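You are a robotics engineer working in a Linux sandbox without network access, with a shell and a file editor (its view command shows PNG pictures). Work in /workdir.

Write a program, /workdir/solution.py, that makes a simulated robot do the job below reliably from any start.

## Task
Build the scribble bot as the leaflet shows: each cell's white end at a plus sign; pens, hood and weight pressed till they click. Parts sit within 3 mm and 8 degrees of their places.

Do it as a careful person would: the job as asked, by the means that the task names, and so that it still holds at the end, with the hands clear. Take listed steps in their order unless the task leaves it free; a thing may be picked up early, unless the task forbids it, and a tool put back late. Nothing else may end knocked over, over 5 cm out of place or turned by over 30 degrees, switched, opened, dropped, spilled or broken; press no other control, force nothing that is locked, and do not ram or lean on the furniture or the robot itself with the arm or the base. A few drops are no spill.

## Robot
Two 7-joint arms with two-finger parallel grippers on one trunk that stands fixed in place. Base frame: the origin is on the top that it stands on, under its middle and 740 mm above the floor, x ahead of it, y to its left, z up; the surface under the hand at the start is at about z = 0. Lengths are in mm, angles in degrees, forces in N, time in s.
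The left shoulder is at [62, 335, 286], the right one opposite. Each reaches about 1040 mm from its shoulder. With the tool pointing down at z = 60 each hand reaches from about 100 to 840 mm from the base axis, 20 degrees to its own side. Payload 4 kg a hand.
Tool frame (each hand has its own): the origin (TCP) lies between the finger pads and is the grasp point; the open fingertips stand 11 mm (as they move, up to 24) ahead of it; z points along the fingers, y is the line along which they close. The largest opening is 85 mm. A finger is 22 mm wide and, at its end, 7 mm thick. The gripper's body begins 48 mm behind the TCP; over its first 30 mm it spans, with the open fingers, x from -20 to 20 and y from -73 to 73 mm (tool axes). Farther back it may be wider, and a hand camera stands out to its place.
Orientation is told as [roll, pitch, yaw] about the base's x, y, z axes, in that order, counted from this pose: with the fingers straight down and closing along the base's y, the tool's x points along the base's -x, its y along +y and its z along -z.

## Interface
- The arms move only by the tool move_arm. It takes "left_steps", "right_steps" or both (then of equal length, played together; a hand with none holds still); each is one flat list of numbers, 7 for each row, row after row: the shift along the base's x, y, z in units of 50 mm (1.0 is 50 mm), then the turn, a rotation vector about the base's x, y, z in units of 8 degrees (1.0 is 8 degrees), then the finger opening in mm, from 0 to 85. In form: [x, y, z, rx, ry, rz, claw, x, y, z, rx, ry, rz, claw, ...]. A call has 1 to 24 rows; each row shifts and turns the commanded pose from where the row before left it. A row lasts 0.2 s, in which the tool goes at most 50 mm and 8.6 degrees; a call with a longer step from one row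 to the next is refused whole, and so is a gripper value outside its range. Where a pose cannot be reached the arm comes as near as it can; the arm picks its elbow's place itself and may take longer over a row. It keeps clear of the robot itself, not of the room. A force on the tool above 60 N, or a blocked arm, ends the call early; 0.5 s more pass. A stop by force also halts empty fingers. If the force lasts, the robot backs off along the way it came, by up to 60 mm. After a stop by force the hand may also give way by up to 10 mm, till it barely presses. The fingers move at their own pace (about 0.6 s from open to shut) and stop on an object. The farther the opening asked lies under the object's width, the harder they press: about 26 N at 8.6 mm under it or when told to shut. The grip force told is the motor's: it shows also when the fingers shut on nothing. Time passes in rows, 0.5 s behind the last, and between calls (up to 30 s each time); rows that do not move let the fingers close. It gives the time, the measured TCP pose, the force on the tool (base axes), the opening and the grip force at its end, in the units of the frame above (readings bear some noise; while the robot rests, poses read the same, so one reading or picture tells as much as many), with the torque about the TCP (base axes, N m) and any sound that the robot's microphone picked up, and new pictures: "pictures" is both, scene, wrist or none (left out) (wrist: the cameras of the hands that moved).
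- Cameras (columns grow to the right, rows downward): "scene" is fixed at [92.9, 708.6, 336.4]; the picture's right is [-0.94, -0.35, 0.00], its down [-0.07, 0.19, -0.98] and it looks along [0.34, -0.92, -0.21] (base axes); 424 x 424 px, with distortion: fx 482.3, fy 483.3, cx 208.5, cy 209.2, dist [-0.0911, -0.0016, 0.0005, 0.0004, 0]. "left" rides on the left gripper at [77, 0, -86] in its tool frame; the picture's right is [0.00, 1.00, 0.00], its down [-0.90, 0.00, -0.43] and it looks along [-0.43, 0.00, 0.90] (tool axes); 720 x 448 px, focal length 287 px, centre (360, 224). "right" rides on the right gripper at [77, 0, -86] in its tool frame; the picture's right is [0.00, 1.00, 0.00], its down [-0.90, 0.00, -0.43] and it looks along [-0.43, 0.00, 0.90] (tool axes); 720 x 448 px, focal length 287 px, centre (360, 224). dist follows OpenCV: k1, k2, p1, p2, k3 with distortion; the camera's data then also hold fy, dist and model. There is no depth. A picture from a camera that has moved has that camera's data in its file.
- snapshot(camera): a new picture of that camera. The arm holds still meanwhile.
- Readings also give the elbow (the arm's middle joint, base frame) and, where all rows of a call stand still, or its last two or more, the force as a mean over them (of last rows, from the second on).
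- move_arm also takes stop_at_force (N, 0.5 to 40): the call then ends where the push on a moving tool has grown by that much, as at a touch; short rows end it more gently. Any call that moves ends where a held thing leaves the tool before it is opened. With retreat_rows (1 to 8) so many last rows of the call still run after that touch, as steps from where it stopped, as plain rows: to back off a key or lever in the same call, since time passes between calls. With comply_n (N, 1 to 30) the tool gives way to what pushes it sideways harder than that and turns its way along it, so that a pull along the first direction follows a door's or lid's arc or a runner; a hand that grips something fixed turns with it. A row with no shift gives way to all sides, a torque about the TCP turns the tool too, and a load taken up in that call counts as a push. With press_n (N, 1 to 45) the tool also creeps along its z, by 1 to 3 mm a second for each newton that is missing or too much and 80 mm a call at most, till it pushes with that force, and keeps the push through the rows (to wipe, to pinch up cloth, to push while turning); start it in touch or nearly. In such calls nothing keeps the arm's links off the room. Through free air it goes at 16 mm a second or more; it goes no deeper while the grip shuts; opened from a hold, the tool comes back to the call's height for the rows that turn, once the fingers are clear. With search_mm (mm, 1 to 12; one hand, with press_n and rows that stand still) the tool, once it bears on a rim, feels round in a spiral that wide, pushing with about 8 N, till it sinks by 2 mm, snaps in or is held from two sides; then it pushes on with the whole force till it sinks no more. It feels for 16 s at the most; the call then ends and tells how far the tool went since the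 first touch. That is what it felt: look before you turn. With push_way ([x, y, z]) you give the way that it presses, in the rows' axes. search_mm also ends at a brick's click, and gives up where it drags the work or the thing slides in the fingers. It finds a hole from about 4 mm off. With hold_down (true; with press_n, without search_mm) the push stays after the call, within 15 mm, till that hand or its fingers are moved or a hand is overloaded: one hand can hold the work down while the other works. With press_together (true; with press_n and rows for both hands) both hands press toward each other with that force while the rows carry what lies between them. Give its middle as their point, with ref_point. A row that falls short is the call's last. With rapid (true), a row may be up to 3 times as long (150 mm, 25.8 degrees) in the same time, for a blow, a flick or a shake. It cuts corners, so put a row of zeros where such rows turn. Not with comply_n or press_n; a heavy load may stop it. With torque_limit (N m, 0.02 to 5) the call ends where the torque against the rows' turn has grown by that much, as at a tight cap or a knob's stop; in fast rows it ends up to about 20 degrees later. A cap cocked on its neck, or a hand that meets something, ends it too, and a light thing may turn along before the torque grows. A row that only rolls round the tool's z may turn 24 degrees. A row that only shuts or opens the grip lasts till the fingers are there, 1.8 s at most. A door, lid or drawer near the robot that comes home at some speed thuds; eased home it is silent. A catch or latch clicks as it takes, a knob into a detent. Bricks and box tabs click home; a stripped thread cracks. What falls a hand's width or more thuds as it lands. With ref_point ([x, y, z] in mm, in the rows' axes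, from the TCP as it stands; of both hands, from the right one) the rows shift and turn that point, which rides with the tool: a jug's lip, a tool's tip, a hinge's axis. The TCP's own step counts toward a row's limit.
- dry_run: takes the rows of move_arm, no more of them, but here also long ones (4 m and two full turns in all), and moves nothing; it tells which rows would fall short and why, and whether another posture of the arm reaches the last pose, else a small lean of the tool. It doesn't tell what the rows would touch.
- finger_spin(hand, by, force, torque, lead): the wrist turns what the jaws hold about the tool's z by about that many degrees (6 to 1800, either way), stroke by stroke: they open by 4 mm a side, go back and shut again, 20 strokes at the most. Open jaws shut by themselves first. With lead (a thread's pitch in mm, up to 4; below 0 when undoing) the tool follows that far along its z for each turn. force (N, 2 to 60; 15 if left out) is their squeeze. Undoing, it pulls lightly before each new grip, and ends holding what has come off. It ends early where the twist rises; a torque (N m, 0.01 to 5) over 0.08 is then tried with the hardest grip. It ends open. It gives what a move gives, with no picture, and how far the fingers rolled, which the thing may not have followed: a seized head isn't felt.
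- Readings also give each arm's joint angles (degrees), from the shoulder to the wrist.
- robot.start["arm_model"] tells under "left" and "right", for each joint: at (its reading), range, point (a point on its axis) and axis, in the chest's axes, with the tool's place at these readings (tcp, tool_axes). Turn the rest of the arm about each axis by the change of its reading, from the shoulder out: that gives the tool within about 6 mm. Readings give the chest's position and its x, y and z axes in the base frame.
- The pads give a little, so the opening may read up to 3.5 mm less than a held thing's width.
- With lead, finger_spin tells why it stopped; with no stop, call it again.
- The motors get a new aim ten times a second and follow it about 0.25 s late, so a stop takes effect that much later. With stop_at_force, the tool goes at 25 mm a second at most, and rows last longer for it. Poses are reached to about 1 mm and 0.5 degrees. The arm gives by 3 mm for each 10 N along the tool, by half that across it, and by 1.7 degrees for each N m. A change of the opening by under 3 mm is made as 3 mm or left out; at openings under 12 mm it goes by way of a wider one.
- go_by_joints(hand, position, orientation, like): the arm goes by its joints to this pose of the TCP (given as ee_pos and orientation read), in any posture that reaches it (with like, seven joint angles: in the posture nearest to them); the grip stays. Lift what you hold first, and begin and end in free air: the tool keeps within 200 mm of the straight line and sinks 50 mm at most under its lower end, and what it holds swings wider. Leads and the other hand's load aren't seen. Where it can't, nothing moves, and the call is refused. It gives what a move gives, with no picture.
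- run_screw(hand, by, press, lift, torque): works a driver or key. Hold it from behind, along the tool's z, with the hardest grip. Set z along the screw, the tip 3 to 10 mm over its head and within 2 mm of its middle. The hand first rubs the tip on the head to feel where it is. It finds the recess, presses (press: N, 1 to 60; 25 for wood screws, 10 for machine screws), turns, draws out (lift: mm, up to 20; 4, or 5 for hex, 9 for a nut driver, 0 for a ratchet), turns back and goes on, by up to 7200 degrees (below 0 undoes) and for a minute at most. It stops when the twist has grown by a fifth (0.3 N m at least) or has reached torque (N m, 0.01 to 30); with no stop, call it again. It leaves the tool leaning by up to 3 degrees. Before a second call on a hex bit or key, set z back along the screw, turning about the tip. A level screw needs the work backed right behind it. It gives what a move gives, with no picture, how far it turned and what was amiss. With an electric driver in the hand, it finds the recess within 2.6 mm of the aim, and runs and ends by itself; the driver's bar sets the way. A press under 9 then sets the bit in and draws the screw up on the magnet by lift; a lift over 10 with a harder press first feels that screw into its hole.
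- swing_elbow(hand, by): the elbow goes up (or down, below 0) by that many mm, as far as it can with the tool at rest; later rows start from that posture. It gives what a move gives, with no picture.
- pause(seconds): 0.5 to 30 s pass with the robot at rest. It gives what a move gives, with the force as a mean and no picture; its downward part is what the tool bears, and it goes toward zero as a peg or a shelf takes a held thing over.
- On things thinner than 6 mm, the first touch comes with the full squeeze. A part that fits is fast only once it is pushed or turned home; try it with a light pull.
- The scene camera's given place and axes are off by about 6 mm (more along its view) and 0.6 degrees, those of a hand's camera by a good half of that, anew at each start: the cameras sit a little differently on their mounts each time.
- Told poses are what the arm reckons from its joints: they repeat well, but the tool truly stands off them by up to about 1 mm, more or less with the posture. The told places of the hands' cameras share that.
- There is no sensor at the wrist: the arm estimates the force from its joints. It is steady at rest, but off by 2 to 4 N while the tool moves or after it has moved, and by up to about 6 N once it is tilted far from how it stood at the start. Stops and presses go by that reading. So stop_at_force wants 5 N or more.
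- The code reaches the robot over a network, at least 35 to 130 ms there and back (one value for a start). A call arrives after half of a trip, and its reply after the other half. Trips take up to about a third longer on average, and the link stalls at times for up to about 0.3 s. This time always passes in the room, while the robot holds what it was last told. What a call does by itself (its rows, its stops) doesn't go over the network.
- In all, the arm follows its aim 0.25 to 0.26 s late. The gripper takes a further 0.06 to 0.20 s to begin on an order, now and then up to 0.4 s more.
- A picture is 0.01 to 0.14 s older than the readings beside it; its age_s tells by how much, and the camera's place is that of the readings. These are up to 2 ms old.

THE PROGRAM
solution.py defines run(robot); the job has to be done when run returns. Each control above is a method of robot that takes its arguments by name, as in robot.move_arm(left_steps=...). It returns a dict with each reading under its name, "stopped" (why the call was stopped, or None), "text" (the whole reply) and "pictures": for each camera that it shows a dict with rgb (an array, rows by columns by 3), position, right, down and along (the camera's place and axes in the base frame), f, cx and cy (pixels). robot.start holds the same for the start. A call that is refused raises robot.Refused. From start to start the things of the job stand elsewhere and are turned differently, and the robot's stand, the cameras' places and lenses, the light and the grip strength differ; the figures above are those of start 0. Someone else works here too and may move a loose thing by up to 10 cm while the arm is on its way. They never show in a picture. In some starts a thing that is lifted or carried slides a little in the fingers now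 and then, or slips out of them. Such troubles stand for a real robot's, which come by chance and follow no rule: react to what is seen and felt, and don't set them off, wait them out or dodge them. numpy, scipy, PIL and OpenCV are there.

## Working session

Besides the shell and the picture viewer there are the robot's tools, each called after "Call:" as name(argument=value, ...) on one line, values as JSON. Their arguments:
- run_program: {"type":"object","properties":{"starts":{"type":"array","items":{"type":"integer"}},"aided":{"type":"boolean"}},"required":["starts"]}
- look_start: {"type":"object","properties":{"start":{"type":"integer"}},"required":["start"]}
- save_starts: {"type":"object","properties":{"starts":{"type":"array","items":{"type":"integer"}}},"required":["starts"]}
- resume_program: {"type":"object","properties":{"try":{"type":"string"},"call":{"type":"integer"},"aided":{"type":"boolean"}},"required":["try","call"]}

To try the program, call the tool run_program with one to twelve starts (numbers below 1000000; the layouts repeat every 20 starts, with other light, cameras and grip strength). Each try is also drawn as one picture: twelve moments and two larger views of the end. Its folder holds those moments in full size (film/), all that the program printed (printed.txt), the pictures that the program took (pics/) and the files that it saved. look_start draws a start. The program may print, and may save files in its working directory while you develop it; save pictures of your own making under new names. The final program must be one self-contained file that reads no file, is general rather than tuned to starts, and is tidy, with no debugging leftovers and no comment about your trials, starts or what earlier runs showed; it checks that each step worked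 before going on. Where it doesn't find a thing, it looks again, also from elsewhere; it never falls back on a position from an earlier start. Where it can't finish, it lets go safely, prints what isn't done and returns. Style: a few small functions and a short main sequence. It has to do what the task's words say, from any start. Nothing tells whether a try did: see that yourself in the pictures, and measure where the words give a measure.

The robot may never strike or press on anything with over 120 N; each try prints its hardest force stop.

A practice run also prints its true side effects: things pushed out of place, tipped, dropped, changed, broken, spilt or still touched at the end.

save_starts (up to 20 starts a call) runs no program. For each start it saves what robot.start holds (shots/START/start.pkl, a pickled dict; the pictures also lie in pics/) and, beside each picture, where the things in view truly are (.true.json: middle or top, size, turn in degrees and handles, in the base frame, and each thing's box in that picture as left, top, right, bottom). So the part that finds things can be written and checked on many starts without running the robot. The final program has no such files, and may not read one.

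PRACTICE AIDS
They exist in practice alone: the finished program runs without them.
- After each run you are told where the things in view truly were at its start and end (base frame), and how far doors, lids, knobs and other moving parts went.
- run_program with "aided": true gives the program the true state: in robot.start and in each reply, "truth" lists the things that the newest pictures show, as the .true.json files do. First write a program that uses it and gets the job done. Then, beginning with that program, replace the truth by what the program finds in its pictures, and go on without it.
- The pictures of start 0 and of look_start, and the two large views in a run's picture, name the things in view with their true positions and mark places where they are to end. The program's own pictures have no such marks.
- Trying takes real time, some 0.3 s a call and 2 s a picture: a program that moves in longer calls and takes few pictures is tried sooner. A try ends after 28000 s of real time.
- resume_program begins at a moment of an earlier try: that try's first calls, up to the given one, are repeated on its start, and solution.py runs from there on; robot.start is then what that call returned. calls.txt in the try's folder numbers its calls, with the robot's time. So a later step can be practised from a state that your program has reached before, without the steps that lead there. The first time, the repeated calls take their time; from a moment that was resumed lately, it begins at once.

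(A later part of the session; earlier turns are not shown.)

```bash
cd /workdir && cat src/a_head.py src/b_shapes.py
```

```text
"""Builds the scribble bot: cells, motor, hood, pens and weight, in the leaflet's order.

Parts are found by colour and measured by fitting their shapes to the hand cameras' pictures.
Lengths are in mm, angles in degrees, forces in N; poses are in the robot's base frame.
"""
from collections import namedtuple
from itertools import islice, product

import cv2
import numpy as np
from scipy.optimize import least_squares
from scipy.spatial.transform import Rotation

UP = np.array([0., 0., 1.])


class Trouble(Exception):
    """A step did not work."""


# ---------------------------------------------------------------- geometry

def unit(v):
    return v / (np.linalg.norm(v, axis=-1, keepdims=True) + 1e-9)


def turn(vector):
    """Rotation matrix of a rotation vector in degrees."""
    return cv2.Rodrigues(np.radians(np.asarray(vector, float)))[0]


def heading(v):
    return np.degrees(np.arctan2(v[1], v[0]))


def turn_between(a, b):
    """The rotation vector in degrees that takes axes a to axes b."""
    return Rotation.from_matrix(b @ a.T).as_rotvec(degrees=True)


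def angle(a, b):
    return np.degrees(np.arccos(np.clip(unit(a) @ unit(b), -1, 1)))


def twist(a, b, axis):
    """The turn about an axis that takes direction a nearest to direction b."""
    return np.degrees(np.arctan2(np.cross(a, b) @ axis, a @ b - (a @ axis) * (b @ axis)))


def swing(a, b):
    """The shortest rotation that takes direction a to direction b."""
    return turn(unit(np.cross(a, b) + [1e-7, 0, 0]) * angle(a, b))


class Pose(namedtuple('Pose', 'p R')):
    """A frame: its origin and its axes as columns."""

    def __call__(self, points):
        return np.asarray(points, float) @ self.R.T + self.p

    def __matmul__(self, other):
        return Pose(self(other.p), self.R @ other.R)

    def inverse(self):
        return Pose(-self.p @ self.R, self.R.T)

    def moved(self, shift, rotation=(0, 0, 0)):
        return Pose(self.p + shift, turn(rotation) @ self.R)

    def spun(self, degrees):
        return Pose(self.p, self.R @ turn(UP * degrees))

    def at_height(self, z):
        return Pose(np.r_[self.p[:2], z], self.R)

    @property
    def axis(self):
        return self.R[:, 2]


def level(x, y, z=0, yaw=0):
    return Pose(np.array([x, y, z], float), turn(UP * yaw))


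def pointing_down(position, yaw, lean=0):
    """A tool pose with the fingers down, leant about the line along which they close."""
    return Pose(np.asarray(position, float), turn(UP * yaw) @ turn([0, 180 + lean, 0]))


# ---------------------------------------------------------------- shapes

Drum = namedtuple('Drum', 'radius low high colour x y', defaults=(None, 0, 0))  # along z; a rim if it has no height
Shape = namedtuple('Shape', 'drums corners', defaults=((),))


def circle(radius, spacing):
    """Unit vectors round the z axis, about so far apart on that radius."""
    angles = np.linspace(0, 2 * np.pi, int(2 * np.pi * radius / spacing) + 4, endpoint=False)
    return np.c_[np.cos(angles), np.sin(angles), 0 * angles]


def disc(x, y, radius, z, spacing=3):
    return circle(radius, spacing) * radius + [x, y, z]


def slab(x, y, half_x, half_y, z):
    return np.array([(x + a * half_x, y + b * half_y, z) for a, b in ((-1, -1), (1, -1), (1, 1), (-1, 1))], float)


def lines(corners, spacing):
    """Points along the sides of a polygon."""
    return np.vstack([np.linspace(a, b, int(np.linalg.norm(b - a) / spacing) + 1, endpoint=False)
                      for a, b in zip(corners, np.roll(corners, -1, 0))])


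def hull(drum):
    return np.vstack([disc(drum.x, drum.y, drum.radius, z) for z in (drum.low, drum.high)])


def lowest(shape, R):
    """How far a shape reaches under its origin when it is turned by R."""
    return -min((hull(drum) @ R[2]).min() for drum in shape.drums)


def hidden(shape, points, eye):
    """Which points a shape's drums hide from an eye, all in the shape's frame."""
    ray, result = eye - points + 1e-6, np.zeros(len(points), bool)
    for drum in shape.drums:
        if drum.high > drum.low:
            ends = np.sort((np.array([[drum.low + 0.2], [drum.high - 0.2]]) - points[:, 2]) / ray[:, 2], axis=0)
            offset = points[:, :2] - [drum.x, drum.y]
            nearest = -(offset * ray[:, :2]).sum(1) / (ray[:, :2] ** 2).sum(1)
            along = np.clip(nearest, np.maximum(ends[0], 0), ends[1])
            result |= (ends[1] > 0) & (np.hypot(*(offset + along[:, None] * ray[:, :2]).T) < drum.radius - 0.1)
    return result


def outline(shape, eye, spacing=2):
    """Points on the edges of a shape that an eye in its frame sees, and the edges' directions."""
    if not shape.drums:
        points = lines(shape.corners, 15)
        directions = np.roll(points, -1, 0) - points
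        return points + directions / 2, unit(directions)
    pieces = []
    for drum in shape.drums:
        ring, middle = circle(drum.radius, spacing), np.array([drum.x, drum.y, 0])
        pieces += [(middle + ring * drum.radius + UP * z, np.cross(UP, ring)) for z in {drum.low, drum.high}]
        toward = (eye - middle) * [1, 1, 0]
        spread = np.degrees(np.arccos(min(1, drum.radius / np.linalg.norm(toward))))
        heights = np.arange(drum.low + spacing / 2, drum.high, spacing)[:, None] * UP
        pieces += [(middle + turn(UP * side) @ unit(toward) * drum.radius + heights, 0 * heights + UP)
                   for side in (-spread, spread)]
    points, directions = map(np.vstack, zip(*pieces))
    seen = ~hidden(shape, points, eye)
    return points[seen], directions[seen]


def fingertips(opening):
    """How far the fingertips stand ahead of the TCP."""
    return np.sqrt(57.5 ** 2 - (37 - (85.4 - opening) / 2) ** 2) - 33


def gripper(opening):
    """Points on the fingers, the gripper's body, its camera and the wrist, in the tool frame."""
    tip, half, knuckle = fingertips(opening), opening / 2, 62 + 0.13 * opening
    fingers = [(0, 11, half + 7), (6, 11, half + 13), (22, 11, half + 13), (38, 11, half + 13), (45, 14, half + 30),
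               (60, 20, half + 34), (77, 20, (half + 38 + knuckle) / 2), (95, 20, knuckle), (110, 20, knuckle)]
    slabs = [slab(0, side * (half + outer) / 2, wide, (outer - half) / 2, tip - back)
             for back, wide, outer in fingers for side in (-1, 1)]
    slabs += [slab(0, 0, 20, 40, -48), slab(70, 0, 25, 22, -75), slab(75, 0, 30, 22, -110), slab(-40, 0, 20, 25, -85)]
    return np.vstack([lines(corners, 6) for corners in slabs] + [disc(0, 0, 46, z, 12) for z in range(-80, -330, -40)])


# ---------------------------------------------------------------- the kit

CELL = Shape([Drum(7, -24.7, 11, 'teal'), Drum(7, 11, 24.7, 'white')])
MOTOR = Shape([Drum(13.8, -18.7, 18.7, 'steel'), Drum(5, 18.7, 20.7), Drum(1.1, 20.7, 33.2), Drum(4, -24.3, -18.7)])
HOOD = Shape([Drum(20.3, -16.5, 16.5, 'black'), Drum(5.5, 16.5, 16.5), Drum(18.3, -16.5, -16.5)])
WEIGHT = Shape([Drum(6.7, -6, 6, 'orange', -9), Drum(7.4, -6, 6, 'brass', 9), Drum(4, -6, 2, 'orange', -0.5),
                Drum(1.5, -6, -6, x=-9)])
PENS = {colour: Shape([Drum(6.6, 15.7, 44.7, colour), Drum(8, 12, 15.7), Drum(6, -33, 12), Drum(1, -45, -33)])
        for colour in ('green', 'blue', 'red')}

# The deck and the board share their origin, which lies on the table; x points away from the robot.
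SOCKETS = {'green': (0, -62), 'blue': (48, 48.5), 'red': (-48, 48.5)}
CUP, BAYS, BAY_Y = (0, -22), (16, -16), 32.2
DECK = Shape([Drum(radius, 73.5, 73.5, None, *place) for place in SOCKETS.values() for radius in (5.9, 9.5)]
             + [Drum(radius, 83.5, 83.5, None, *CUP) for radius in (13.9, 17.3)])
BOARD = Shape([], slab(0, 0, 150, 320, 12))
LEAFLET = Shape([], np.array([(0, -210, 2), (148, -210, 265), (148, 210, 265), (0, 210, 2)], float))
GROUNDS = (0, 12, 62.5)  # the tops of the table, the board and the deck's plate

# What the hand has to keep clear of, as the tops of convex blocks.
DECK_BLOCKS = ([np.vstack([disc(*place, 14, 62.5) for place in SOCKETS.values()]), disc(*CUP, 20.5, 83.5)]
               + [disc(*place, 9.5, 73.5) for place in SOCKETS.values()]
               + [slab(x, BAY_Y + y, 11, 7, 74) for x in BAYS for y in (-22.5, 22.5)])
BOARD_BLOCKS = ([BOARD.corners, slab(55, 210, 17, 75, 56), disc(55, -160, 20, 25)]
                + [slab(x, y, 2.5, 12, 15) for x in (-62.5, -47.5) for y in (160, 255)]
                + [disc(290, y, 115, 130) for y in (-410, 410)])
LEAFLET_BLOCKS = [slab(100 + x / 2, 0, 100 - x / 2, 210, 1.8 * (x + 8)) for x in range(0, 148, 8)]
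ROBOT_BLOCKS = [disc(0, 0, 70, 500), disc(60, 330, 50, 330), disc(60, -330, 50, 330)]

# A hold: the point between the pads, the width there, how far the fingertips pass that point,
# and the line along which they close (None: any line across the part's axis).
Hold = namedtuple('Hold', 'point width depth line', defaults=(None,))


class Part:
    """A part of the kit, and what is known of it."""

    def __init__(self, name, shape, holds, tilts, seat, entry, clicks=False, lean=25):
        self.name, self.shape, self.holds, self.clicks = name, shape, holds, clicks
        self.tilts = tilts  # how it may rest: turns about its x
        self.seat, self.entry = seat, entry  # its place on the deck, and how far it sinks to get there
        self.lean = lean  # how far the tool may lean as it seats it
        self.round = all(drum.x == 0 for drum in shape.drums)
        self.pose, self.seated = None, False


def kit(plus_ends):
    """The parts in the leaflet's order. plus_ends tells for each bay which way along y its plus sign lies."""
    cell_holds = [Hold((0, 0, 0), 14, 4.5), Hold((0, 0, 0), 49.5, 4.5, (0, 0, 1))]
    weight_holds = [Hold((-9, 0, 0), 13.5, 4.5, (0, 1, 0)), Hold((0.3, 0, 0), 32, 4.5, (1, 0, 0))]
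    return [
        *(Part('cell', CELL, cell_holds, (90,), level(x, BAY_Y, 69).moved(0, (-90 * end, 0, 0)), 14, lean=9)
          for x, end in zip(BAYS, plus_ends)),
        Part('motor', MOTOR, [Hold((0, 0, 10), 27.6, 8)], (0, 25, 90), level(*CUP, 86.8), 21),
        Part('hood', HOOD, [Hold((0, 0, 4), 40.6, 10)], (0, 25, 90, 180), level(*CUP, 92.5), 44, True),
        *(Part(colour + ' pen', PENS[colour], [Hold((0, 0, 32), 13.5, 11)], (0, 90), level(*place, 59), 60, True, 50)
          for colour, place in SOCKETS.items()),
        Part('weight', WEIGHT, weight_holds, (0, 90, 180, 270), level(CUP[0], CUP[1] - 9, 118, -90), 8, True)]
```

```bash
cd /workdir && cat src/c_view.py src/d_fit.py
```

```text
# ---------------------------------------------------------------- pictures

# Ranges of log(red / green), log(blue / green) and log brightness, counted from the board's blue.
COLOURS = {
    'board': ((-0.08, 0.08), (-0.08, 0.06), (-1, 1)), 'yellow': ((0.3, 0.6), (-1.7, -0.85), (-1, 2)),
    'teal': ((-0.8, -0.17), (-0.3, -0.15), (-1, 2)), 'white': ((0.2, 0.31), (-0.32, -0.2), (0.3, 2)),
    'steel': ((0.17, 0.27), (-0.27, -0.16), (-0.1, 2)), 'black': ((0.19, 0.3), (-0.26, -0.15), (-3, -0.3)),
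    'orange': ((0.66, 1.2), (-1.3, -0.55), (-1, 2)), 'brass': ((0.28, 0.46), (-0.8, -0.55), (-1, 2)),
    'green': ((-0.7, -0.22), (-1, -0.52), (-1, 2)), 'blue': ((-0.45, 0.08), (0.2, 0.6), (-1, 2)),
    'red': ((0.8, 1.7), (-0.45, -0.12), (-1, 2))}


def sample(image, pixels):
    """An image's values at pixel positions of any shape; zero outside it."""
    flat = np.asarray(pixels, np.float32).reshape(-1, 2)
    padded = np.resize(flat, (len(flat) // 500 + 1, 500, 2))
    values = cv2.remap(image, padded, None, cv2.INTER_LINEAR).reshape(-1, *image.shape[2:])
    return values[:len(flat)].reshape(np.shape(pixels)[:-1] + image.shape[2:])


def blurred(image, sigma):
    return cv2.GaussianBlur(image.astype(np.float32), (0, 0), sigma)


class View:
    """A picture of a hand's camera, with the hand's pose and the things that may stand in the way."""

    def __init__(self, hand, picture):
        self.hand, self.tool, self.width, self.screens = hand, hand.pose, min(hand.width, 85), []
        self.focal, self.centre = picture['f'], np.array([picture['cx'], picture['cy']])
        self.rgb = blurred(picture['rgb'], 0.6)
        red, green, blue = np.log(self.rgb + 4).transpose(2, 0, 1)
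        self.tones = np.dstack([red - green, blue - green, (red + green + blue) / 3])
        dx, dy = (cv2.Sobel(np.log(self.rgb + 15), -1, *order, scale=1 / 8) for order in ((1, 0), (0, 1)))
        energy = (dx ** 2 + dy ** 2).sum(2, keepdims=True)
        self.faint = np.sqrt(0.03 ** 2 + 4 * np.median(energy))  # the contrast of a barely visible edge
        doubled = np.dstack([(dx ** 2 - dy ** 2).sum(2), 2 * (dx * dy).sum(2)])  # cosine and sine of twice its angle
        self.grain = blurred(doubled / (energy + self.faint ** 2), 0.8)

    def camera(self):
        lens = self.hand.lens
        return self.tool @ self.hand.mount @ Pose(lens[:3], turn(lens[3:6]))

    def project(self, points):
        seen = self.camera().inverse()(points)
        return seen[..., :2] / np.maximum(seen[..., 2:], 1) * self.focal * (1 + self.hand.lens[6] / 100) + self.centre

    def shows(self, points):
        """Which points are in the picture and not behind the fingers or other things."""
        eye, local = self.hand.mount.p, self.tool.inverse()(points)
        share = np.minimum(1, (fingertips(self.width) - eye[2]) / np.maximum(local[:, 2] - eye[2], 1e-3))
        passing = eye + share[:, None] * (local - eye)
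        shown = (passing[:, 0] > 13) | ((abs(passing[:, 1]) < self.width / 2 + 2) & (passing[:, 0] > -45))
        for shape, pose in self.screens:
            shown &= ~hidden(shape, pose.inverse()(points), pose.inverse()(self.camera().p))
        return shown & (abs(self.project(points) - self.centre) < self.centre - 4).all(1)

    def likeness(self, colour, pixels):
        """How much some pixels have a colour, 0 to 1."""
        tones = sample(self.tones, pixels) - self.hand.board_tone
        excess = (tones - np.clip(tones, *np.transpose(COLOURS[colour]))) / [0.05, 0.05, 0.25]
        return np.exp(-(excess ** 2).sum(-1))

    def trace(self, shape, pose):
        """The visible edges of a shape: points in its frame, their pixels and the normals there."""
        points, directions = outline(shape, pose.inverse()(self.camera().p))
        shown = self.shows(pose(points))
        pixels, ahead = self.project(pose([points[shown], (points + 0.1 * directions)[shown]]))
        return points[shown], pixels, unit(ahead - pixels)[:, ::-1] * [1, -1]

    def edges(self, shape, pose, reach):
        """Where the picture has an edge near each point of a shape's outline, and how distinct it is."""
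        points, pixels, normals = self.trace(shape, pose)
        offsets = np.arange(-reach - 0.75, reach + 0.8, 0.25)
        across = pixels[:, None] + offsets[:, None] * normals[:, None]
        profile = np.mean([sample(self.rgb, across + k * normals[:, None, ::-1] * [1, -1]) for k in (-1, 0, 1)], 0)
        slope = np.linalg.norm(profile[:, 4:] - profile[:, :-4], axis=2)
        before, here, after = slope[:, :-2], slope[:, 1:-1], slope[:, 2:]
        contrast = here / (profile[:, 3:-3].mean(2) + 15)
        clarity = contrast ** 2 / (contrast ** 2 + self.faint ** 2) * (here >= np.maximum(before, after))
        best = np.arange(len(points)), np.argmax(clarity * contrast ** 0.3 * np.exp(-(offsets[3:-3] / reach) ** 2), 1)
        between = ((before - after) / (before - 2 * here + after - 1e-6))[best] / 8
        found = pixels + (offsets[3:-3][best[1]] + np.clip(between, -0.2, 0.2))[:, None] * normals
        return self, points, found, normals, clarity[best]


# ---------------------------------------------------------------- fitting shapes to pictures

def grid(reach, step):
    """Level shifts that fill a disc."""
    line = np.arange(-(reach // step), reach // step + 1) * step
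    return np.array([(x, y, 0.) for x, y in product(line, line) if np.hypot(x, y) <= reach])


def match(shape, pose, views, shifts=np.zeros((1, 3))):
    """How well the pictures show a shape's edges and colours at a pose, for each of some shifts of it."""
    def shifted(view, points):
        pixels = view.project(points)
        return pixels + np.tensordot(shifts, view.project(points + np.eye(3)[:, None]) - pixels, 1)

    edges, colours = [np.zeros((len(shifts), 20))], [np.zeros((len(shifts), 1))]
    for view in views:
        points, _, normals = view.trace(shape, pose)
        doubled = np.c_[normals[:, 0] ** 2 - normals[:, 1] ** 2, 2 * normals.prod(1)]
        edges.append(np.einsum('snk,nk->sn', sample(view.grain, shifted(view, pose(points))), doubled))
        for drum in shape.drums:
            if drum.colour:
                core = pose([(drum.x, drum.y, z) for z in np.linspace(drum.low, drum.high, 7)[1::2]])
                colours.append(view.likeness(drum.colour, shifted(view, core[view.shows(core)])))
    return np.hstack(edges).mean(1) + 0.4 * np.hstack(colours).mean(1)


def search(shape, poses, views, shifts):
    """Each pose at its best shift, the best matching first."""
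    scores = [match(shape, pose, views, shifts) for pose in poses]
    order = np.argsort([-score.max() for score in scores])
    return [poses[i].moved(shifts[scores[i].argmax()]) for i in order]


def solve(edges, pose, prior, spread, hand=None):
    """The pose that best meets some edges and lies within a spread (shift, turn) of a prior one.

    With a hand, its camera's calibration is adjusted too.
    """
    def misfit(x):
        if hand:
            hand.lens = x[6:]
        trial = prior.moved(x[:3], x[3:6])
        errors = [((view.project(trial(points)) - found) * normals).sum(1) for view, points, found, normals, _ in edges]
        return np.concatenate([np.arctan(error) * weight for error, weight in zip(errors, weights)] + [x / spread])

    weights = [edge[4] * 12 / np.sqrt(len(edge[4]) + 20) for edge in edges]
    start = np.r_[pose.p - prior.p, turn_between(prior.R, pose.R)]
    if hand:
        start, spread = np.r_[start, hand.lens], np.r_[spread, 3, 3, 3, 0.4, 0.4, 0.4, 0.7]
    step = least_squares(lambda x: misfit(start + x), 0 * start, max_nfev=8, ftol=1e-3, x_scale=10).x
    misfit(start + step)
    return prior.moved((start + step)[:3], (start + step)[3:6])


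def fit(shape, prior, views, spread, reaches=(3, 2, 1.5), hand=None):
    """Settles a shape on the edges near a pose."""
    pose = prior
    for reach in reaches:
        pose = solve([view.edges(shape, pose, reach) for view in views], pose, prior, spread, hand)
    return pose


def ground_map(colour, views, points, leaflet=None):
    """How much the pictures agree that each point of a grid has a colour. The leaflet's prints don't count."""
    flat, total, count = points.reshape(-1, 3), 0, 0.3
    for view in views:
        shown = view.shows(flat)
        if leaflet:
            eye, local = leaflet.inverse()(view.camera().p), leaflet.inverse()(flat)
            normal = np.cross(*np.diff(LEAFLET.corners[:3], axis=0))
            hit = eye + (local - eye) * (eye @ normal / ((eye - local) @ normal))[:, None]
            shown &= ~((abs(hit[:, 1]) < 215) & (hit[:, 2] > -5) & (hit[:, 2] < eye[2]))
        total, count = total + view.likeness(colour, view.project(flat)) * shown, count + shown
    return (total / count).reshape(points.shape[:-1])


def peaks(strength, points, count):
    """The points at the highest peaks of a map, at least 25 mm apart."""
    for _ in range(count):
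        if strength.max() > 0.06:
            place = points[np.unravel_index(strength.argmax(), strength.shape)]
            strength = strength * (np.linalg.norm((points - place)[..., :2], axis=-1) > 25)
            yield place


def attitudes(part):
    """The ways a part may rest, without those that look alike."""
    marks = np.array([[drum.x, drum.y, drum.high] for drum in part.shape.drums])
    turns = (turn(UP * yaw) @ turn([tilt, 0, 0]) for tilt in part.tilts for yaw in range(0, 360, 45 if tilt % 90 else 15))
    return list({tuple(np.round(marks @ R.T, 1).ravel() + 0): R for R in turns}.values())


def at_rest(part, pose):
    """A fitted pose, levelled and set on the ground where it nearly is so."""
    ups = [turn([tilt, 0, 0])[2] for tilt in part.tilts if tilt % 90 == 0]
    if part.round:
        ups = [turn(UP * (heading(pose.R[2]) - 90)) @ up for up in ups]
    up = pose.R @ max(ups, key=lambda up: up @ pose.R[2])
    R = swing(up, UP) @ pose.R if angle(up, UP) < 6 else pose.R
    height = min((ground + lowest(part.shape, R) for ground in GROUNDS), key=lambda z: abs(z - pose.p[2]))
    return Pose(pose.p, R).at_height(height if abs(height - pose.p[2]) < 4 else pose.p[2])


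def recognise(part, place, grounds, views):
    """The best match and pose for a part whose coloured patch was seen at a place."""
    shape, patch = part.shape, part.shape.drums[0]
    views = sorted(views, key=lambda v: np.linalg.norm(v.camera().p - place) + 1e3 * ~v.shows(place[None])[0])[:3]
    middle = np.array([patch.x, patch.y, (patch.low + patch.high) / 2])
    poses = [Pose(place - R @ middle, R).at_height(z + lowest(shape, R)) for R in attitudes(part) for z in grounds]
    fits = [fit(shape, pose, views, (3, 3, 3, 10, 10, 10)) for pose in search(shape, poses, views, grid(14, 2))[:6]]
    scores = [match(shape, pose, views)[0] + 0.005 * pose.axis[2] for pose in fits]
    return max(scores), at_rest(part, fits[np.argmax(scores)])
```

```bash
cd /workdir && cat src/e_hand.py src/f_bench.py; cat ds.py; cat collect.py
```

```text
# ---------------------------------------------------------------- the hands

UPPER_ARM, FOREARM, WRIST_TO_TCP = 420.8, 314.4, 309.5
TRAVEL_HEIGHT = 260


class Hand:
    """One arm: its readings, its commanded pose and its camera's calibration."""

    def __init__(self, robot, side):
        self.robot, self.side, start = robot, side, robot.start
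        self.sign = 1 if side == 'left' else -1
        self.shoulder = np.add(start['chest position'], start['arm_model'][side]['point'][1])
        self.read(start)
        self.aim, self.opening = self.pose, min(self.width, 85)
        self.mount = self.pose.inverse() @ camera_pose(start['pictures'][side])
        self.lens = np.zeros(7)  # corrections to the camera's place, turn and focal length
        self.board_tone = np.array([-0.18, 0.14, 4.3])  # the board's blue as this camera sees it

    def read(self, reply):
        angles = Rotation.from_euler('xyz', reply[self.side + '_orientation'], degrees=True)
        self.pose = Pose(np.array(reply[self.side + '_ee_pos']), angles.as_matrix() @ turn([0, 180, 0]))
        self.width = reply[self.side + '_grip_width']
        self.reply = reply

    def posture(self, pose):
        """The joint angles that reach a pose with the elbow up, or None if they are near a limit."""
        reach = pose([0, 0, -WRIST_TO_TCP]) - self.shoulder
        length = np.linalg.norm(reach)
        if not 260 < length < 715 or reach[0] < 0.5 * -abs(reach[1]) or np.hypot(*reach[:2]) < 120:
            return None
        across = unit(np.cross(UP, reach))
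        lift = np.arccos((UPPER_ARM ** 2 + length ** 2 - FOREARM ** 2) / (2 * UPPER_ARM * length))
        upper = turn(-across * np.degrees(lift)) @ unit(reach)
        fore = unit(reach - UPPER_ARM * upper)
        bend = unit(np.cross(fore, pose.axis))
        joints = [-self.sign * heading(reach), twist(UP, upper, across), 0, angle(upper, fore),
                  self.sign * twist(across, bend, fore), angle(fore, pose.axis),
                  self.sign * twist(-bend, pose.R[:, 1], pose.axis)]
        return joints if abs(joints[4]) < 100 and 20 < joints[5] < 113 and abs(joints[6]) < 166 else None

    def reaches(self, pose):
        return bool(self.posture(pose) and self.posture(pose.at_height(max(pose.p[2], TRAVEL_HEIGHT))))

    def steps(self, pose, step=45, arc=8):
        """The rows of a straight move to a pose."""
        shift = pose.p - self.aim.p
        rotation = turn_between(self.aim.R, pose.R)
        count = int(max(1, np.ceil(np.linalg.norm(shift) / step), np.ceil(np.linalg.norm(rotation) / arc)))
        return [*map(float, np.r_[shift / 50, rotation / 8] / count), self.opening] * count

    def move(self, pose=None, opening=None, step=45, rest=0, **options):
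        """Goes straight to a pose, then rests for some rows. Tells whether it got there unhindered."""
        self.opening = self.opening if opening is None else float(np.clip(opening, 0, 85))
        steps = (self.steps(pose, step) if pose else []) + [0, 0, 0, 0, 0, 0, self.opening] * rest
        for first in range(0, len(steps), 24 * 7):
            self.read(self.robot.move_arm(**{self.side + '_steps': steps[first:first + 24 * 7]}, **options))
            done = not self.reply['stopped'] and 'out of reach' not in self.reply['text']
            if not done:
                break
        self.aim = pose or self.aim
        error = turn_between(self.aim.R, self.pose.R)
        trust = 1 if not done or np.linalg.norm(self.pose.p - self.aim.p) > 1.5 else 0.3
        self.aim = self.aim.moved(trust * (self.pose.p - self.aim.p), trust * error)
        return done

    def rise(self, height=TRAVEL_HEIGHT):
        if self.pose.p[2] < height - 20:
            self.move(self.aim.at_height(height))

    def travel(self, pose):
        """Goes up and over to above a pose. Tells whether it can go straight down to it from there."""
        above = pose.at_height(max(pose.p[2], TRAVEL_HEIGHT))
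        self.rise()
        angles = Rotation.from_matrix(above.R @ turn([0, 180, 0])).as_euler('xyz', degrees=True)
        try:
            self.read(self.robot.go_by_joints(hand=self.side, position=above.p.tolist(), orientation=angles.tolist(),
                                              like=[float(joint) for joint in self.posture(above)]))
        except self.robot.Refused as e:
            print('REFUSED', self.side, above.p, e)
            return False
        if self.reply['stopped']:
            self.aim = self.pose
            return False
        self.aim = above
        plan = self.robot.dry_run(**{self.side + '_steps': self.steps(pose)})
        return 'fall short' not in plan['text']

    def look(self):
        self.read(self.robot.pause(seconds=0.5))
        return View(self, self.robot.snapshot(camera=self.side)['pictures'][self.side])


def camera_pose(picture):
    axes = np.array([picture['right'], picture['down'], picture['along']]).T
    return Pose(np.array(picture['position']), Rotation.from_matrix(axes).as_matrix())


def stations(hand, point, direction, height):
    """Tool poses at a height from which the camera sees a point, each with how ill it suits the direction."""
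    for yaw, lean, ahead, aside in product(range(0, 360, 20), (0, 20, -20), (5, 15, 25), (0, 25, -25)):
        tool = pointing_down([0, 0, height], yaw, lean)
        eye, ray = tool(hand.mount.p), tool.R @ [-np.tan(np.radians(ahead)), np.tan(np.radians(aside)), 1]
        shift = point - eye - ray * (point - eye)[2] / ray[2]
        yield angle(ray, direction) + 0.2 * (abs(lean) + abs(aside) + abs(ahead - 15)), tool.moved(shift)


# ---------------------------------------------------------------- the bench

class Relief:
    """The heights of the things on the table, widened by each of four margins."""

    ORIGIN, MARGINS = np.array([150, 750]), (1, 3, 5, 8)

    def __init__(self, blocks):
        self.plain = np.zeros((1500, 1000), np.float32)
        for block in sorted(blocks, key=lambda block: block[:, 2].max()):
            corners = cv2.convexHull(np.round(block[:, :2] + self.ORIGIN).astype(np.int32))
            cv2.fillConvexPoly(self.plain, corners, block[:, 2].max())
        kernels = (cv2.getStructuringElement(cv2.MORPH_ELLIPSE, (2 * margin + 1,) * 2) for margin in self.MARGINS)
        self.widened = np.dstack([cv2.dilate(self.plain, kernel) for kernel in kernels])

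    def heights(self, points):
        return sample(self.plain, np.round(points[..., :2] + self.ORIGIN))

    def gaps(self, points):
        """For each margin, how far the points stay over the things."""
        return (points[:, 2:] - sample(self.widened, points[:, :2] + self.ORIGIN)).min(0)

    def cleared(self, tool, body, most):
        """A tool pose, raised clear of the things by so much at most, with a cost for how tight it is."""
        lifts = np.maximum(0, 1.2 - self.gaps(tool(body)))
        costs = np.where(lifts <= most, [45, 15, 5, 0] + 4 * lifts, np.inf)
        return costs.min(), tool.moved(UP * lifts[costs.argmin()])

    def room(self, points):
        """How far the bare board reaches round each point."""
        distances = cv2.distanceTransform(np.uint8(abs(self.plain - GROUNDS[1]) < 0.5), cv2.DIST_L2, 5)
        return sample(distances, points[:, :2] + self.ORIGIN)


class Bench:
    """The hands, and where the deck, the board, the leaflet and the parts are."""

    def __init__(self, robot):
        self.hands = [Hand(robot, 'left'), Hand(robot, 'right')]
        self.busy = self.deck = self.board = self.leaflet = None
        self.parts = kit((1, -1))

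    def relief(self, without=None):
        fixed = ((self.deck, DECK_BLOCKS), (self.board, BOARD_BLOCKS), (self.leaflet, LEAFLET_BLOCKS))
        loose = [part.pose(hull(drum)) for part in self.parts if part.pose and part is not without
                 for drum in part.shape.drums]
        return Relief(ROBOT_BLOCKS + loose + [pose(block) for pose, blocks in fixed for block in blocks])

    def screens(self, without=None):
        return [(part.shape, part.pose) for part in self.parts if part.seated and part is not without]

    def park(self, hand):
        hand.rise(380)
        y = (self.board.p[1] if self.board else 0) + hand.sign * 450
        if not hand.travel(pointing_down([430, np.clip(y, -550, 550), 380], 150 * hand.sign)):
            raise Trouble(f'the {hand.side} hand did not get out of the way')

    def bring(self, hand, pose):
        """Takes a hand to above a pose, with the other out of its way."""
        if self.busy not in (None, hand):
            self.park(self.busy)
        self.busy = hand
        return hand.travel(pose)

    def effort(self, hand, point):
        return np.linalg.norm(point - hand.shoulder) / 10 + 10 * (hand is not self.busy)

    def look_at(self, point, directions, heights=(100, 160), subject=None):
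        """Pictures of a point, as nearly along each direction as a hand can get."""
        relief, body, views = self.relief(subject), gripper(85), []
        for direction in directions:
            options = [(cost + self.effort(hand, point) + (height - heights[0]) / 4, hand, pose)
                       for hand, height in product(self.hands, heights)
                       for cost, pose in stations(hand, point, direction, height)]
            fit_ones = ((hand, pose) for _, hand, pose in sorted(options, key=lambda option: option[0])
                        if relief.gaps(pose(body))[-1] > 25 and hand.reaches(pose)
                        and (not subject or relief.gaps(np.linspace(point, pose(hand.mount.p), 30)[3:])[1] > 0))
            for hand, pose in islice(fit_ones, 4):
                if self.bring(hand, pose) and hand.move(pose, opening=85):
                    views.append(hand.look())
                    break
        return views


def around(count, start=0, slant=0.55):
    """Downward directions from so many sides."""
    return [turn(UP * (start + 360 * k / count)) @ [slant, 0, -1] for k in range(count)]


# ---------------------------------------------------------------- finding things

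FOUND = 0.5  # the least match of a part that is really there


def table_grid(frame, xs, ys, z):
    return frame(np.stack(np.meshgrid(np.arange(*xs, 4), np.arange(*ys, 4), [z]), -1)[:, :, 0])


def deck_in(view):
    """The deck's pose if a picture shows it: a yellow patch amid the board's blue."""
    points = table_grid(level(0, 0), (150, 600), (-450, 450), 62)
    strength = blurred(ground_map('yellow', [view], points), 5) * blurred(ground_map('board', [view], points), 20)
    for place in peaks(3 * strength, points, 2):
        poses = [level(*place[:2], yaw=yaw) for yaw in range(-24, 25, 4)]
        pose = fit(DECK, search(DECK, poses, [view], grid(32, 2))[0], [view], (5, 5, 2, 0.1, 0.1, 3))
        if match(DECK, pose, [view])[0] > 0.3:
            return pose.at_height(0)


def find_deck(bench, start):
    """Looks for the deck in the first pictures, then from high over the table."""
    def views():
        yield from [View(hand, start['pictures'][hand.side]) for hand in bench.hands]
        for hand in bench.hands:
            bench.park(hand)
        for y, hand in product((0, 150, 300), bench.hands):
            if bench.bring(hand, pointing_down([380, hand.sign * y, 380], 90 * hand.sign, 20)):
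                yield hand.look()

    bench.deck = bench.board = next(filter(None, map(deck_in, views())), None)
    if not bench.deck:
        raise Trouble('the deck is not to be seen')
    bench.leaflet = bench.board @ level(170, 0)
    for hand in bench.hands[::-1]:
        bench.park(hand)
    bench.busy = None


def calibrate(bench, hand):
    """Turns a hand over the deck to learn how its camera sits and sees colours. Gives the pictures."""
    views, deck = [], bench.deck
    for wrist, height in ((45, 150), (135, 235), (225, 150), (315, 235)):
        pose = pointing_down(deck.p + UP * height, heading(deck.p - hand.shoulder) + hand.sign * wrist)
        if not (hand.reaches(pose) and bench.bring(hand, pose) and hand.move(pose, opening=85)):
            raise Trouble(f'the {hand.side} hand does not get over the deck')
        views.append(hand.look())
    starts = [search(DECK, [deck.spun(yaw) for yaw in (-2, 0, 2)], [view], grid(20, 1))[0] for view in views]
    edges = [view.edges(DECK, fit(DECK, pose, [view], (5, 5, 5, 0.2, 0.2, 3)), 1.5) for view, pose in zip(views, starts)]
    spread = (8, 8, 0.1, 0.4, 0.4, 3)
    deck = fit(DECK, solve(edges, deck, deck, spread, hand), views, spread, (2, 1.5), hand)
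    if min(match(DECK, deck, [view])[0] for view in views) < 0.35:
        raise Trouble(f'the {hand.side} camera could not be calibrated')
    bench.deck = level(*deck.p[:2], yaw=heading(deck.R[:, 0]))
    points = bench.deck(grid(145, 5) + UP * GROUNDS[1])
    tones = np.vstack([sample(view.tones, view.project(points[view.shows(points)])) for view in views])
    hand.board_tone = np.median(tones[tones[:, 0] < tones[:, 1]], 0)
    return views


def plus_ends(bench, views):
    """For each bay, which way along the deck's y its red plus sign lies."""
    def redness(x, end):
        points = bench.deck(grid(2, 1) + [x, BAY_Y + 18 * end, GROUNDS[2]])
        return np.mean([sample(view.tones, view.project(points))[:, 0] for view in views])

    return [1 if redness(x, 1) > redness(x, -1) else -1 for x in BAYS]


def survey(bench, attempt=0):
    """Pictures of the whole work area; each attempt takes them from another side."""
    places = [(x * side, y) for y, side in zip((-310, -105, 105, 310), (1, -1, 1, -1)) for x in (90, -110)]
    direction = around(1, 130 * attempt, 0.4 * bool(attempt))
    return [view for x, y in places for view in bench.look_at(bench.board([x, y, 12]), direction, (270,))]


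def find_furniture(bench, views):
    bench.board = fit(BOARD, bench.deck, views, (2, 2, 0.01, 0.01, 0.01, 1), (6, 3, 2))
    shifts = np.array(list(product(range(-15, 16, 3), range(-120, 121, 3), [0])), float) @ bench.board.R.T
    poses = [bench.board @ level(178, 0, yaw=yaw) for yaw in range(-5, 6)]
    bench.leaflet = fit(LEAFLET, search(LEAFLET, poses, views, shifts)[0], views, (3, 3, 0.01, 0.01, 0.01, 1))


def spot(bench, part, views):
    """Where the pictures show a part: (match, pose) pairs, without the place of its twin."""
    patch, relief = part.shape.drums[0], bench.relief(part)
    layers = np.array([table_grid(bench.board, (-300, 240), (-460, 460), z) for z in (10, 30, 52, 75, 95)])
    colour = ground_map(patch.colour, views, layers, bench.leaflet) * (layers[..., 2] > relief.heights(layers) - 4)
    strength = np.array([blurred(layer, patch.radius / 7) - blurred(layer, patch.radius / 2 + 2) for layer in colour])
    others = [other.pose.p for other in bench.parts if other.pose and other is not part]
    for place in peaks(strength, layers, 4):
        near = relief.heights(place + grid(30, 5))
        grounds = [ground for ground in GROUNDS if (near == ground).any()]
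        if grounds:
            score, pose = recognise(part, place, grounds, views)
            if score > FOUND and all(np.linalg.norm(pose.p - other) > 10 for other in others):
                yield score, pose


def update(bench, part, views):
    """Sets a part's pose from some pictures. Tells whether they show it."""
    found = list(spot(bench, part, views))
    if found:
        expected = part.pose
        part.pose = max(found, key=lambda f: f[0] + 0.15 * bool(expected and np.linalg.norm(f[1].p - expected.p) < 15))[1]
    return bool(found)


def locate(bench, part, attempt):
    """Measures a part from close by. If it isn't where it was, the table is searched for it."""
    for search_round in range(4):
        if part.pose:
            before = part.pose
            views = bench.look_at(before.p, around(3, 40 * (attempt + search_round)), subject=part)
            if not update(bench, part, views):
                part.pose = None
            elif np.linalg.norm(part.pose.p - before.p) < 30:
                return
        if not part.pose:
            update(bench, part, survey(bench, attempt + search_round + 1))
    raise Trouble(f'the {part.name} is not to be found')


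import pickle,glob,sys,os,time,types
for f in sorted(glob.glob('/workdir/src/*.py')):
    if os.path.basename(f)[0] in os.environ.get('PARTS','abcdefg'): exec(compile(open(f).read(),f,'exec'))
np.set_printoptions(precision=2,suppress=True,linewidth=170)
def tile(ims,cols,out='v/a.png'):
    h=max(i.shape[0] for i in ims); w=max(i.shape[1] for i in ims)
    ims=[np.pad(i,((0,h-i.shape[0]),(0,w-i.shape[1]),(0,0))) for i in ims]
    while len(ims)%cols: ims.append(ims[0]*0)
    cv2.imwrite(out,np.vstack([np.hstack(ims[i:i+cols]) for i in range(0,len(ims),cols)]))
RUNS=sorted(glob.glob('runs/009*')+glob.glob('runs/010*'))
def rundir(n): return n if isinstance(n,str) else sorted(glob.glob(f'runs/*_start{n}'))[-1]
def load(d,tags=None):
    d=rundir(d); L=pickle.load(open(d+'/log.pkl','rb')); H={}; V=[]
    cal=pickle.load(open(d+'/cal.pkl','rb')) if os.path.exists(d+'/cal.pkl') else {}
    for l in L:
        h=H.setdefault(l['side'],types.SimpleNamespace(side=l['side'],mount=Pose(*l['mount']),lens=cal.get(l['side'],np.zeros(7)),board_tone=l.get('tone',np.array([-.18,.14,4.3]))))
        if 'lens' in l and not cal: h.lens=l['lens']; h.board_tone=l['tone']
        if tags and l['tag'] not in tags: continue
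        h.pose=Pose(*l['pose']); h.width=l['width']
        v=View(h,dict(l['pic'],rgb=cv2.imread(d+'/'+l['file'])[...,::-1])); v.tag=l['tag']; v.truth=l.get('truth'); v.name=d[-2:]+l['file'][:3]; V.append(v)
    T={}
    for l in L:
        for t in l.get('truth') or []:
            if 'centre' in t: T.setdefault((t['name'],tuple(np.round(np.array(t['centre'])/5))),t)
    return V,H,list(T.values())
def crop(v,X,r,size=240,pts=None,label=None):
    u=v.project(np.array(X,float)); c=cv2.getRectSubPix(v.rgb,(2*r,2*r),tuple(map(float,u)))[...,::-1]
    c=(255*np.clip(c/np.percentile(c,99.5),0,1)**.8).astype('u1'); s=size/2/r; im=cv2.resize(c,(size,size),interpolation=cv2.INTER_CUBIC)
    if pts is not None:
        for p in (v.project(pts)-u)*s+size/2-.5: cv2.circle(im,(int(round(p[0])),int(round(p[1]))),0,(255,0,255),2)
    cv2.putText(im,label or v.name,(2,11),0,.4,(0,255,255),1); return im
import pickle
class View:
    def __init__(s,hand,pic):
        s.d=dict(pic={k:v for k,v in pic.items() if k!='rgb'},side=hand.side,pose=tuple(hand.pose),width=hand.width,mount=tuple(hand.mount),truth=hand.reply.get('truth')); s.rgb=pic['rgb']
out=open('out.txt','w')
def print(*a): out.write(' '.join(map(str,a))+'\n'); out.flush()
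def run(robot):
    global out; out=open('out.txt','w'); np.set_printoptions(precision=1,suppress=True)
    H={s:Hand(robot,s) for s in('left','right')}; LOG=[]; ext=[0,0]
    T=robot.start['truth']; B=np.r_[[t for t in T if 'deck' in t['name']][0]['centre'][:2],0]+[0,7,0]
    seen={}
    def go(h,p):
        ok=h.travel(p); e=h.reply[h.side+'_elbow'][1]-B[1]; ext[0]=min(ext[0],e); ext[1]=max(ext[1],e)
        print(h.side,ok,h.reply['t'],h.pose.p,np.array(h.reply[h.side+'_joint angles']),np.array(h.posture(h.aim) or 0),h.pose.p-h.aim.p)
        return ok and h.move(p,opening=85)
    def shot(h,tag):
        p0=h.pose.p; h.read(robot.pause(seconds=0.5)); r=robot.snapshot(camera=h.side); h.reply['truth']=r['truth']
        v=View(h,r['pictures'][h.side]); v.d['tag']=tag; v.d['file']=f'v{len(LOG):02d}_{tag}.png'; cv2.imwrite(v.d['file'],v.rgb[...,::-1]); LOG.append(v.d)
        v.d['drift']=h.pose.p-p0; v.d['err']=h.pose.p-h.aim.p
        for t in r['truth']:
            if any(t['name'].endswith(k) for k in('cell','motor','weight','hood')): seen[t['name'],tuple(t['centre'])]=t
    cur=[None]
    def park(h): h.rise(380); go(h,pointing_down([430,B[1]+h.sign*450,380],150*h.sign))
    def use(h):
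        if cur[0] not in(None,h): park(cur[0])
        cur[0]=h
    def look(hs,c,d,height,tag):
        opts=sorted(((cost+np.linalg.norm(c-h.shoulder)/10+10*(h is not cur[0]),h,p) for h in hs for cost,p in stations(h,c,d,height)),key=lambda o:o[0]); n=0
        for cost,h,p in opts:
            if max(p.p[0],p(h.mount.p)[0]-30,p([0,0,-120])[0]-40)>B[0]+200 or not h.reaches(p): continue
            use(h)
            if go(h,p): shot(h,tag); return
            n+=1
            if n>4: break
        print('NO LOOK',tag,c)
    park(H['right']); park(H['left'])
    for h in H.values():
        use(h); az=heading(B-h.shoulder)
        for k,(t,lean) in enumerate([(45,20),(135,-15),(225,20),(315,0)]):
            P=pointing_down([0,0,0],az+h.sign*t,lean); P=Pose(B+[0,0,70]-P(np.array([77,0,-87])+195*np.array([-.22,0,.975])),P.R)
            if h.reaches(P) and go(h,P): shot(h,'cal')
            else: print('NO CAL',t,P.p)
        for dx,dy,yaw in [(20,30,90),(70,200,90),(-70,200,90),(0,380,90)]:
            P=pointing_down(B+[dx,h.sign*dy,272],yaw*h.sign,20)
            if not h.reaches(P): P=pointing_down(P.p,yaw*h.sign,0)
            if h.reaches(P) and go(h,P): shot(h,'survey')
            else: print('NO SURVEY',P.p)
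    parts=list(seen.values())+[t for t in LOG[4]['truth'] if 'blue felt' in t['name']]
    for t in sorted(parts,key=lambda t:t['centre'][1]):
        c=np.array(t['centre']); a=np.random.rand()*360
        for k in range(3): look(H.values(),c,turn(UP*(a+120*k))@[.55,0,-1],150,t['name'].split()[-1])
    pickle.dump(LOG,open('log.pkl','wb')); print('elbows',ext,'drift',np.abs([l['drift'] for l in LOG]).max(0),'err',np.std([l['err'] for l in LOG],0))
```

```bash
cd /workdir && ls start0/pics runs runs/010_start30 && cat t7.py t5.py t11.py pr.sh
```

```text
runs:
002_start1
003_start0
004_start0
005_start0
006_start0
007_start11
007_start7
008_start15
008_start5
008_start7
009_start25
010_start23
010_start29
010_start30
010_start31
010_start33
010_start34
010_start36
010_start37

runs/010_start30:
cal.pkl
calls.txt
film
film.png
log.pkl
out.txt
pics
printed.txt
solution.py
v00_cal.png
v01_cal.png
v02_cal.png
v03_cal.png
v04_survey.png
v05_survey.png
v06_survey.png
v07_survey.png
v08_cal.png
v09_cal.png
v10_cal.png
v11_cal.png
v12_survey.png
v13_survey.png
v14_survey.png
v15_survey.png
v16_hood.png
v17_hood.png
v18_hood.png
v19_weight.png
v20_weight.png
v21_weight.png
v22_motor.png
v23_motor.png
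v24_motor.png
v25_cell.png
v26_cell.png
v27_cell.png
v28_pen.png
v29_pen.png
v30_pen.png
v31_cell.png
v32_cell.png
v33_cell.png

start0/pics:
000_left.json
000_left.png
000_right.json
000_right.png
000_scene.json
000_scene.png
from ds import *
S=dict(cell=CELL,motor=MOTOR,hood=HOOD,weight=WEIGHT,pen=PENS['blue']); rng=np.random.default_rng(0)
RES=[]; ims={k:[] for k in S}
for d in RUNS:
    V,H,T=load(d,list(S))
    for i in range(0,len(V),3):
        W=V[i:i+3]; tag=W[0].tag; sh=S[tag]; t0=time.time()
        ts=[t for t in T if t['name'].endswith('blue felt pen' if tag=='pen' else tag)]
        t=min(ts,key=lambda t:sum(np.linalg.norm(v.project(np.array(t['centre']))-[360,170]) for v in W)); c=np.array(t['centre'])
        g=c+rng.normal(0,4,3)
        poses=[Pose(np.r_[g[:2],z+lowest(sh,R)],R) for R in attitudes(sh,(0,25,90) if tag=="motor" else (0,25,90,180,270)) for z in(0,12)] if tag!='pen' else [Pose(np.r_[g[:2],57],np.eye(3))]
        best=search(sh,poses,W,grid(16,2))[:5]
        F=[fit(sh,p,W,(3,3,3,10,10,10)) for p in best]; sc=[match(sh,p,W)[0] for p in F]; P=F[np.argmax(sc)]
        RES.append((d,i,tag,tuple(P)))
        print(d[-2:],tag,(P.p-c).round(1),'tilt %.1f'%angle(P.axis,UP),'hd %.0f'%heading(P.R[:,0] if tag=='weight' else P.axis),[v for k,v in t.items() if 'yaw' in k or 'turn' in k],np.array(sc),'%.1fs'%(time.time()-t0))
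        ims[tag].append(crop(W[0],P.p,30 if tag=='weight' else 50,200,P(W[0].trace(sh,P)[0])))
pickle.dump(RES,open('res7.pkl','wb'))
tile(ims['motor']+ims['hood']+ims['weight']+ims['cell'][:5]+ims['pen'][:3],7)
from ds import *
LEVEL=(5,5,.3,.2,.2,3)
ims=[]
for d in RUNS:
    if os.path.exists(d+'/cal.pkl'): os.remove(d+'/cal.pkl')
    V,H,T=load(d,['cal']); B=np.array([t for t in T if 'deck' in t['name']][0]['centre'])*[1,1,0]+[0,7,0]
    for s,h in H.items():
        t0=time.time(); W=[v for v in V if v.hand is h]; P=Pose(B+[4,-3,0],np.eye(3))
        each=[fit(DECK,search(DECK,[P],[v],grid(14,1))[0],[v],(5,5,5,.2,.2,3)) for v in W]
        E=[v.edges(DECK,p,1.5) for v,p in zip(W,each)]
        P=Pose(np.mean([p.p for p in each],0)*[1,1,0],np.eye(3))
        Q=solve(E,P,P,LEVEL,h); Q=fit(DECK,Q._replace(p=Q.p*[1,1,0]),W,LEVEL,(2,1.5,1.5),h)
        ind=np.array([fit(DECK,Q,[v],(5,5,.01,.01,.01,3)).p-Q.p for v in W])
        print(d[-2:],s[0],Q.p-B,round(heading(Q.R[:,0]),2),h.lens,np.array([match(DECK,Q,[v])[0] for v in W]),ind.std(0)[:2],round(time.time()-t0,1))
        if d[-2:] in('25','31','36'): ims+=[crop(v,Q([0,0,70]),125,370,Q(v.trace(DECK,Q)[0])) for v in W[:2]]
    pickle.dump({s:h.lens for s,h in H.items()},open(d+'/cal.pkl','wb'))
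tile(ims,4)
from ds import *
# deck in start pictures
for s in range(20):
    st=pickle.load(open(f'shots/{s}/start.pkl','rb')); rb=types.SimpleNamespace(start=st); o=[]; t0=time.time()
    for side in('left','right'):
        h=Hand(rb,side); v=View(h,st['pictures'][side]); P=deck_in(v)
        o.append((P.p[:2].round(),round(heading(P.R[:,0])),match(DECK,fit(DECK,P,[v],(5,5,2,.1,.1,3)),[v]).round(2)) if P else None)
    print(s,o,round(time.time()-t0,1))
#!/bin/bash
sed -E -e "s/'stops so far[^']*',? ?//g" -e 's/stopped in row [0-9]+ \([a-z]+ hand\): the force on the tool changed.*got.*/TOUCH/' -e 's/\[\]//' -e "s/'size': [^]]*\], //" -e 's/  +/ /g' -e 's/hand out of reach, approached as far as the arm can//' "$1/printed.txt" | cut -c1-${2:-210}
```

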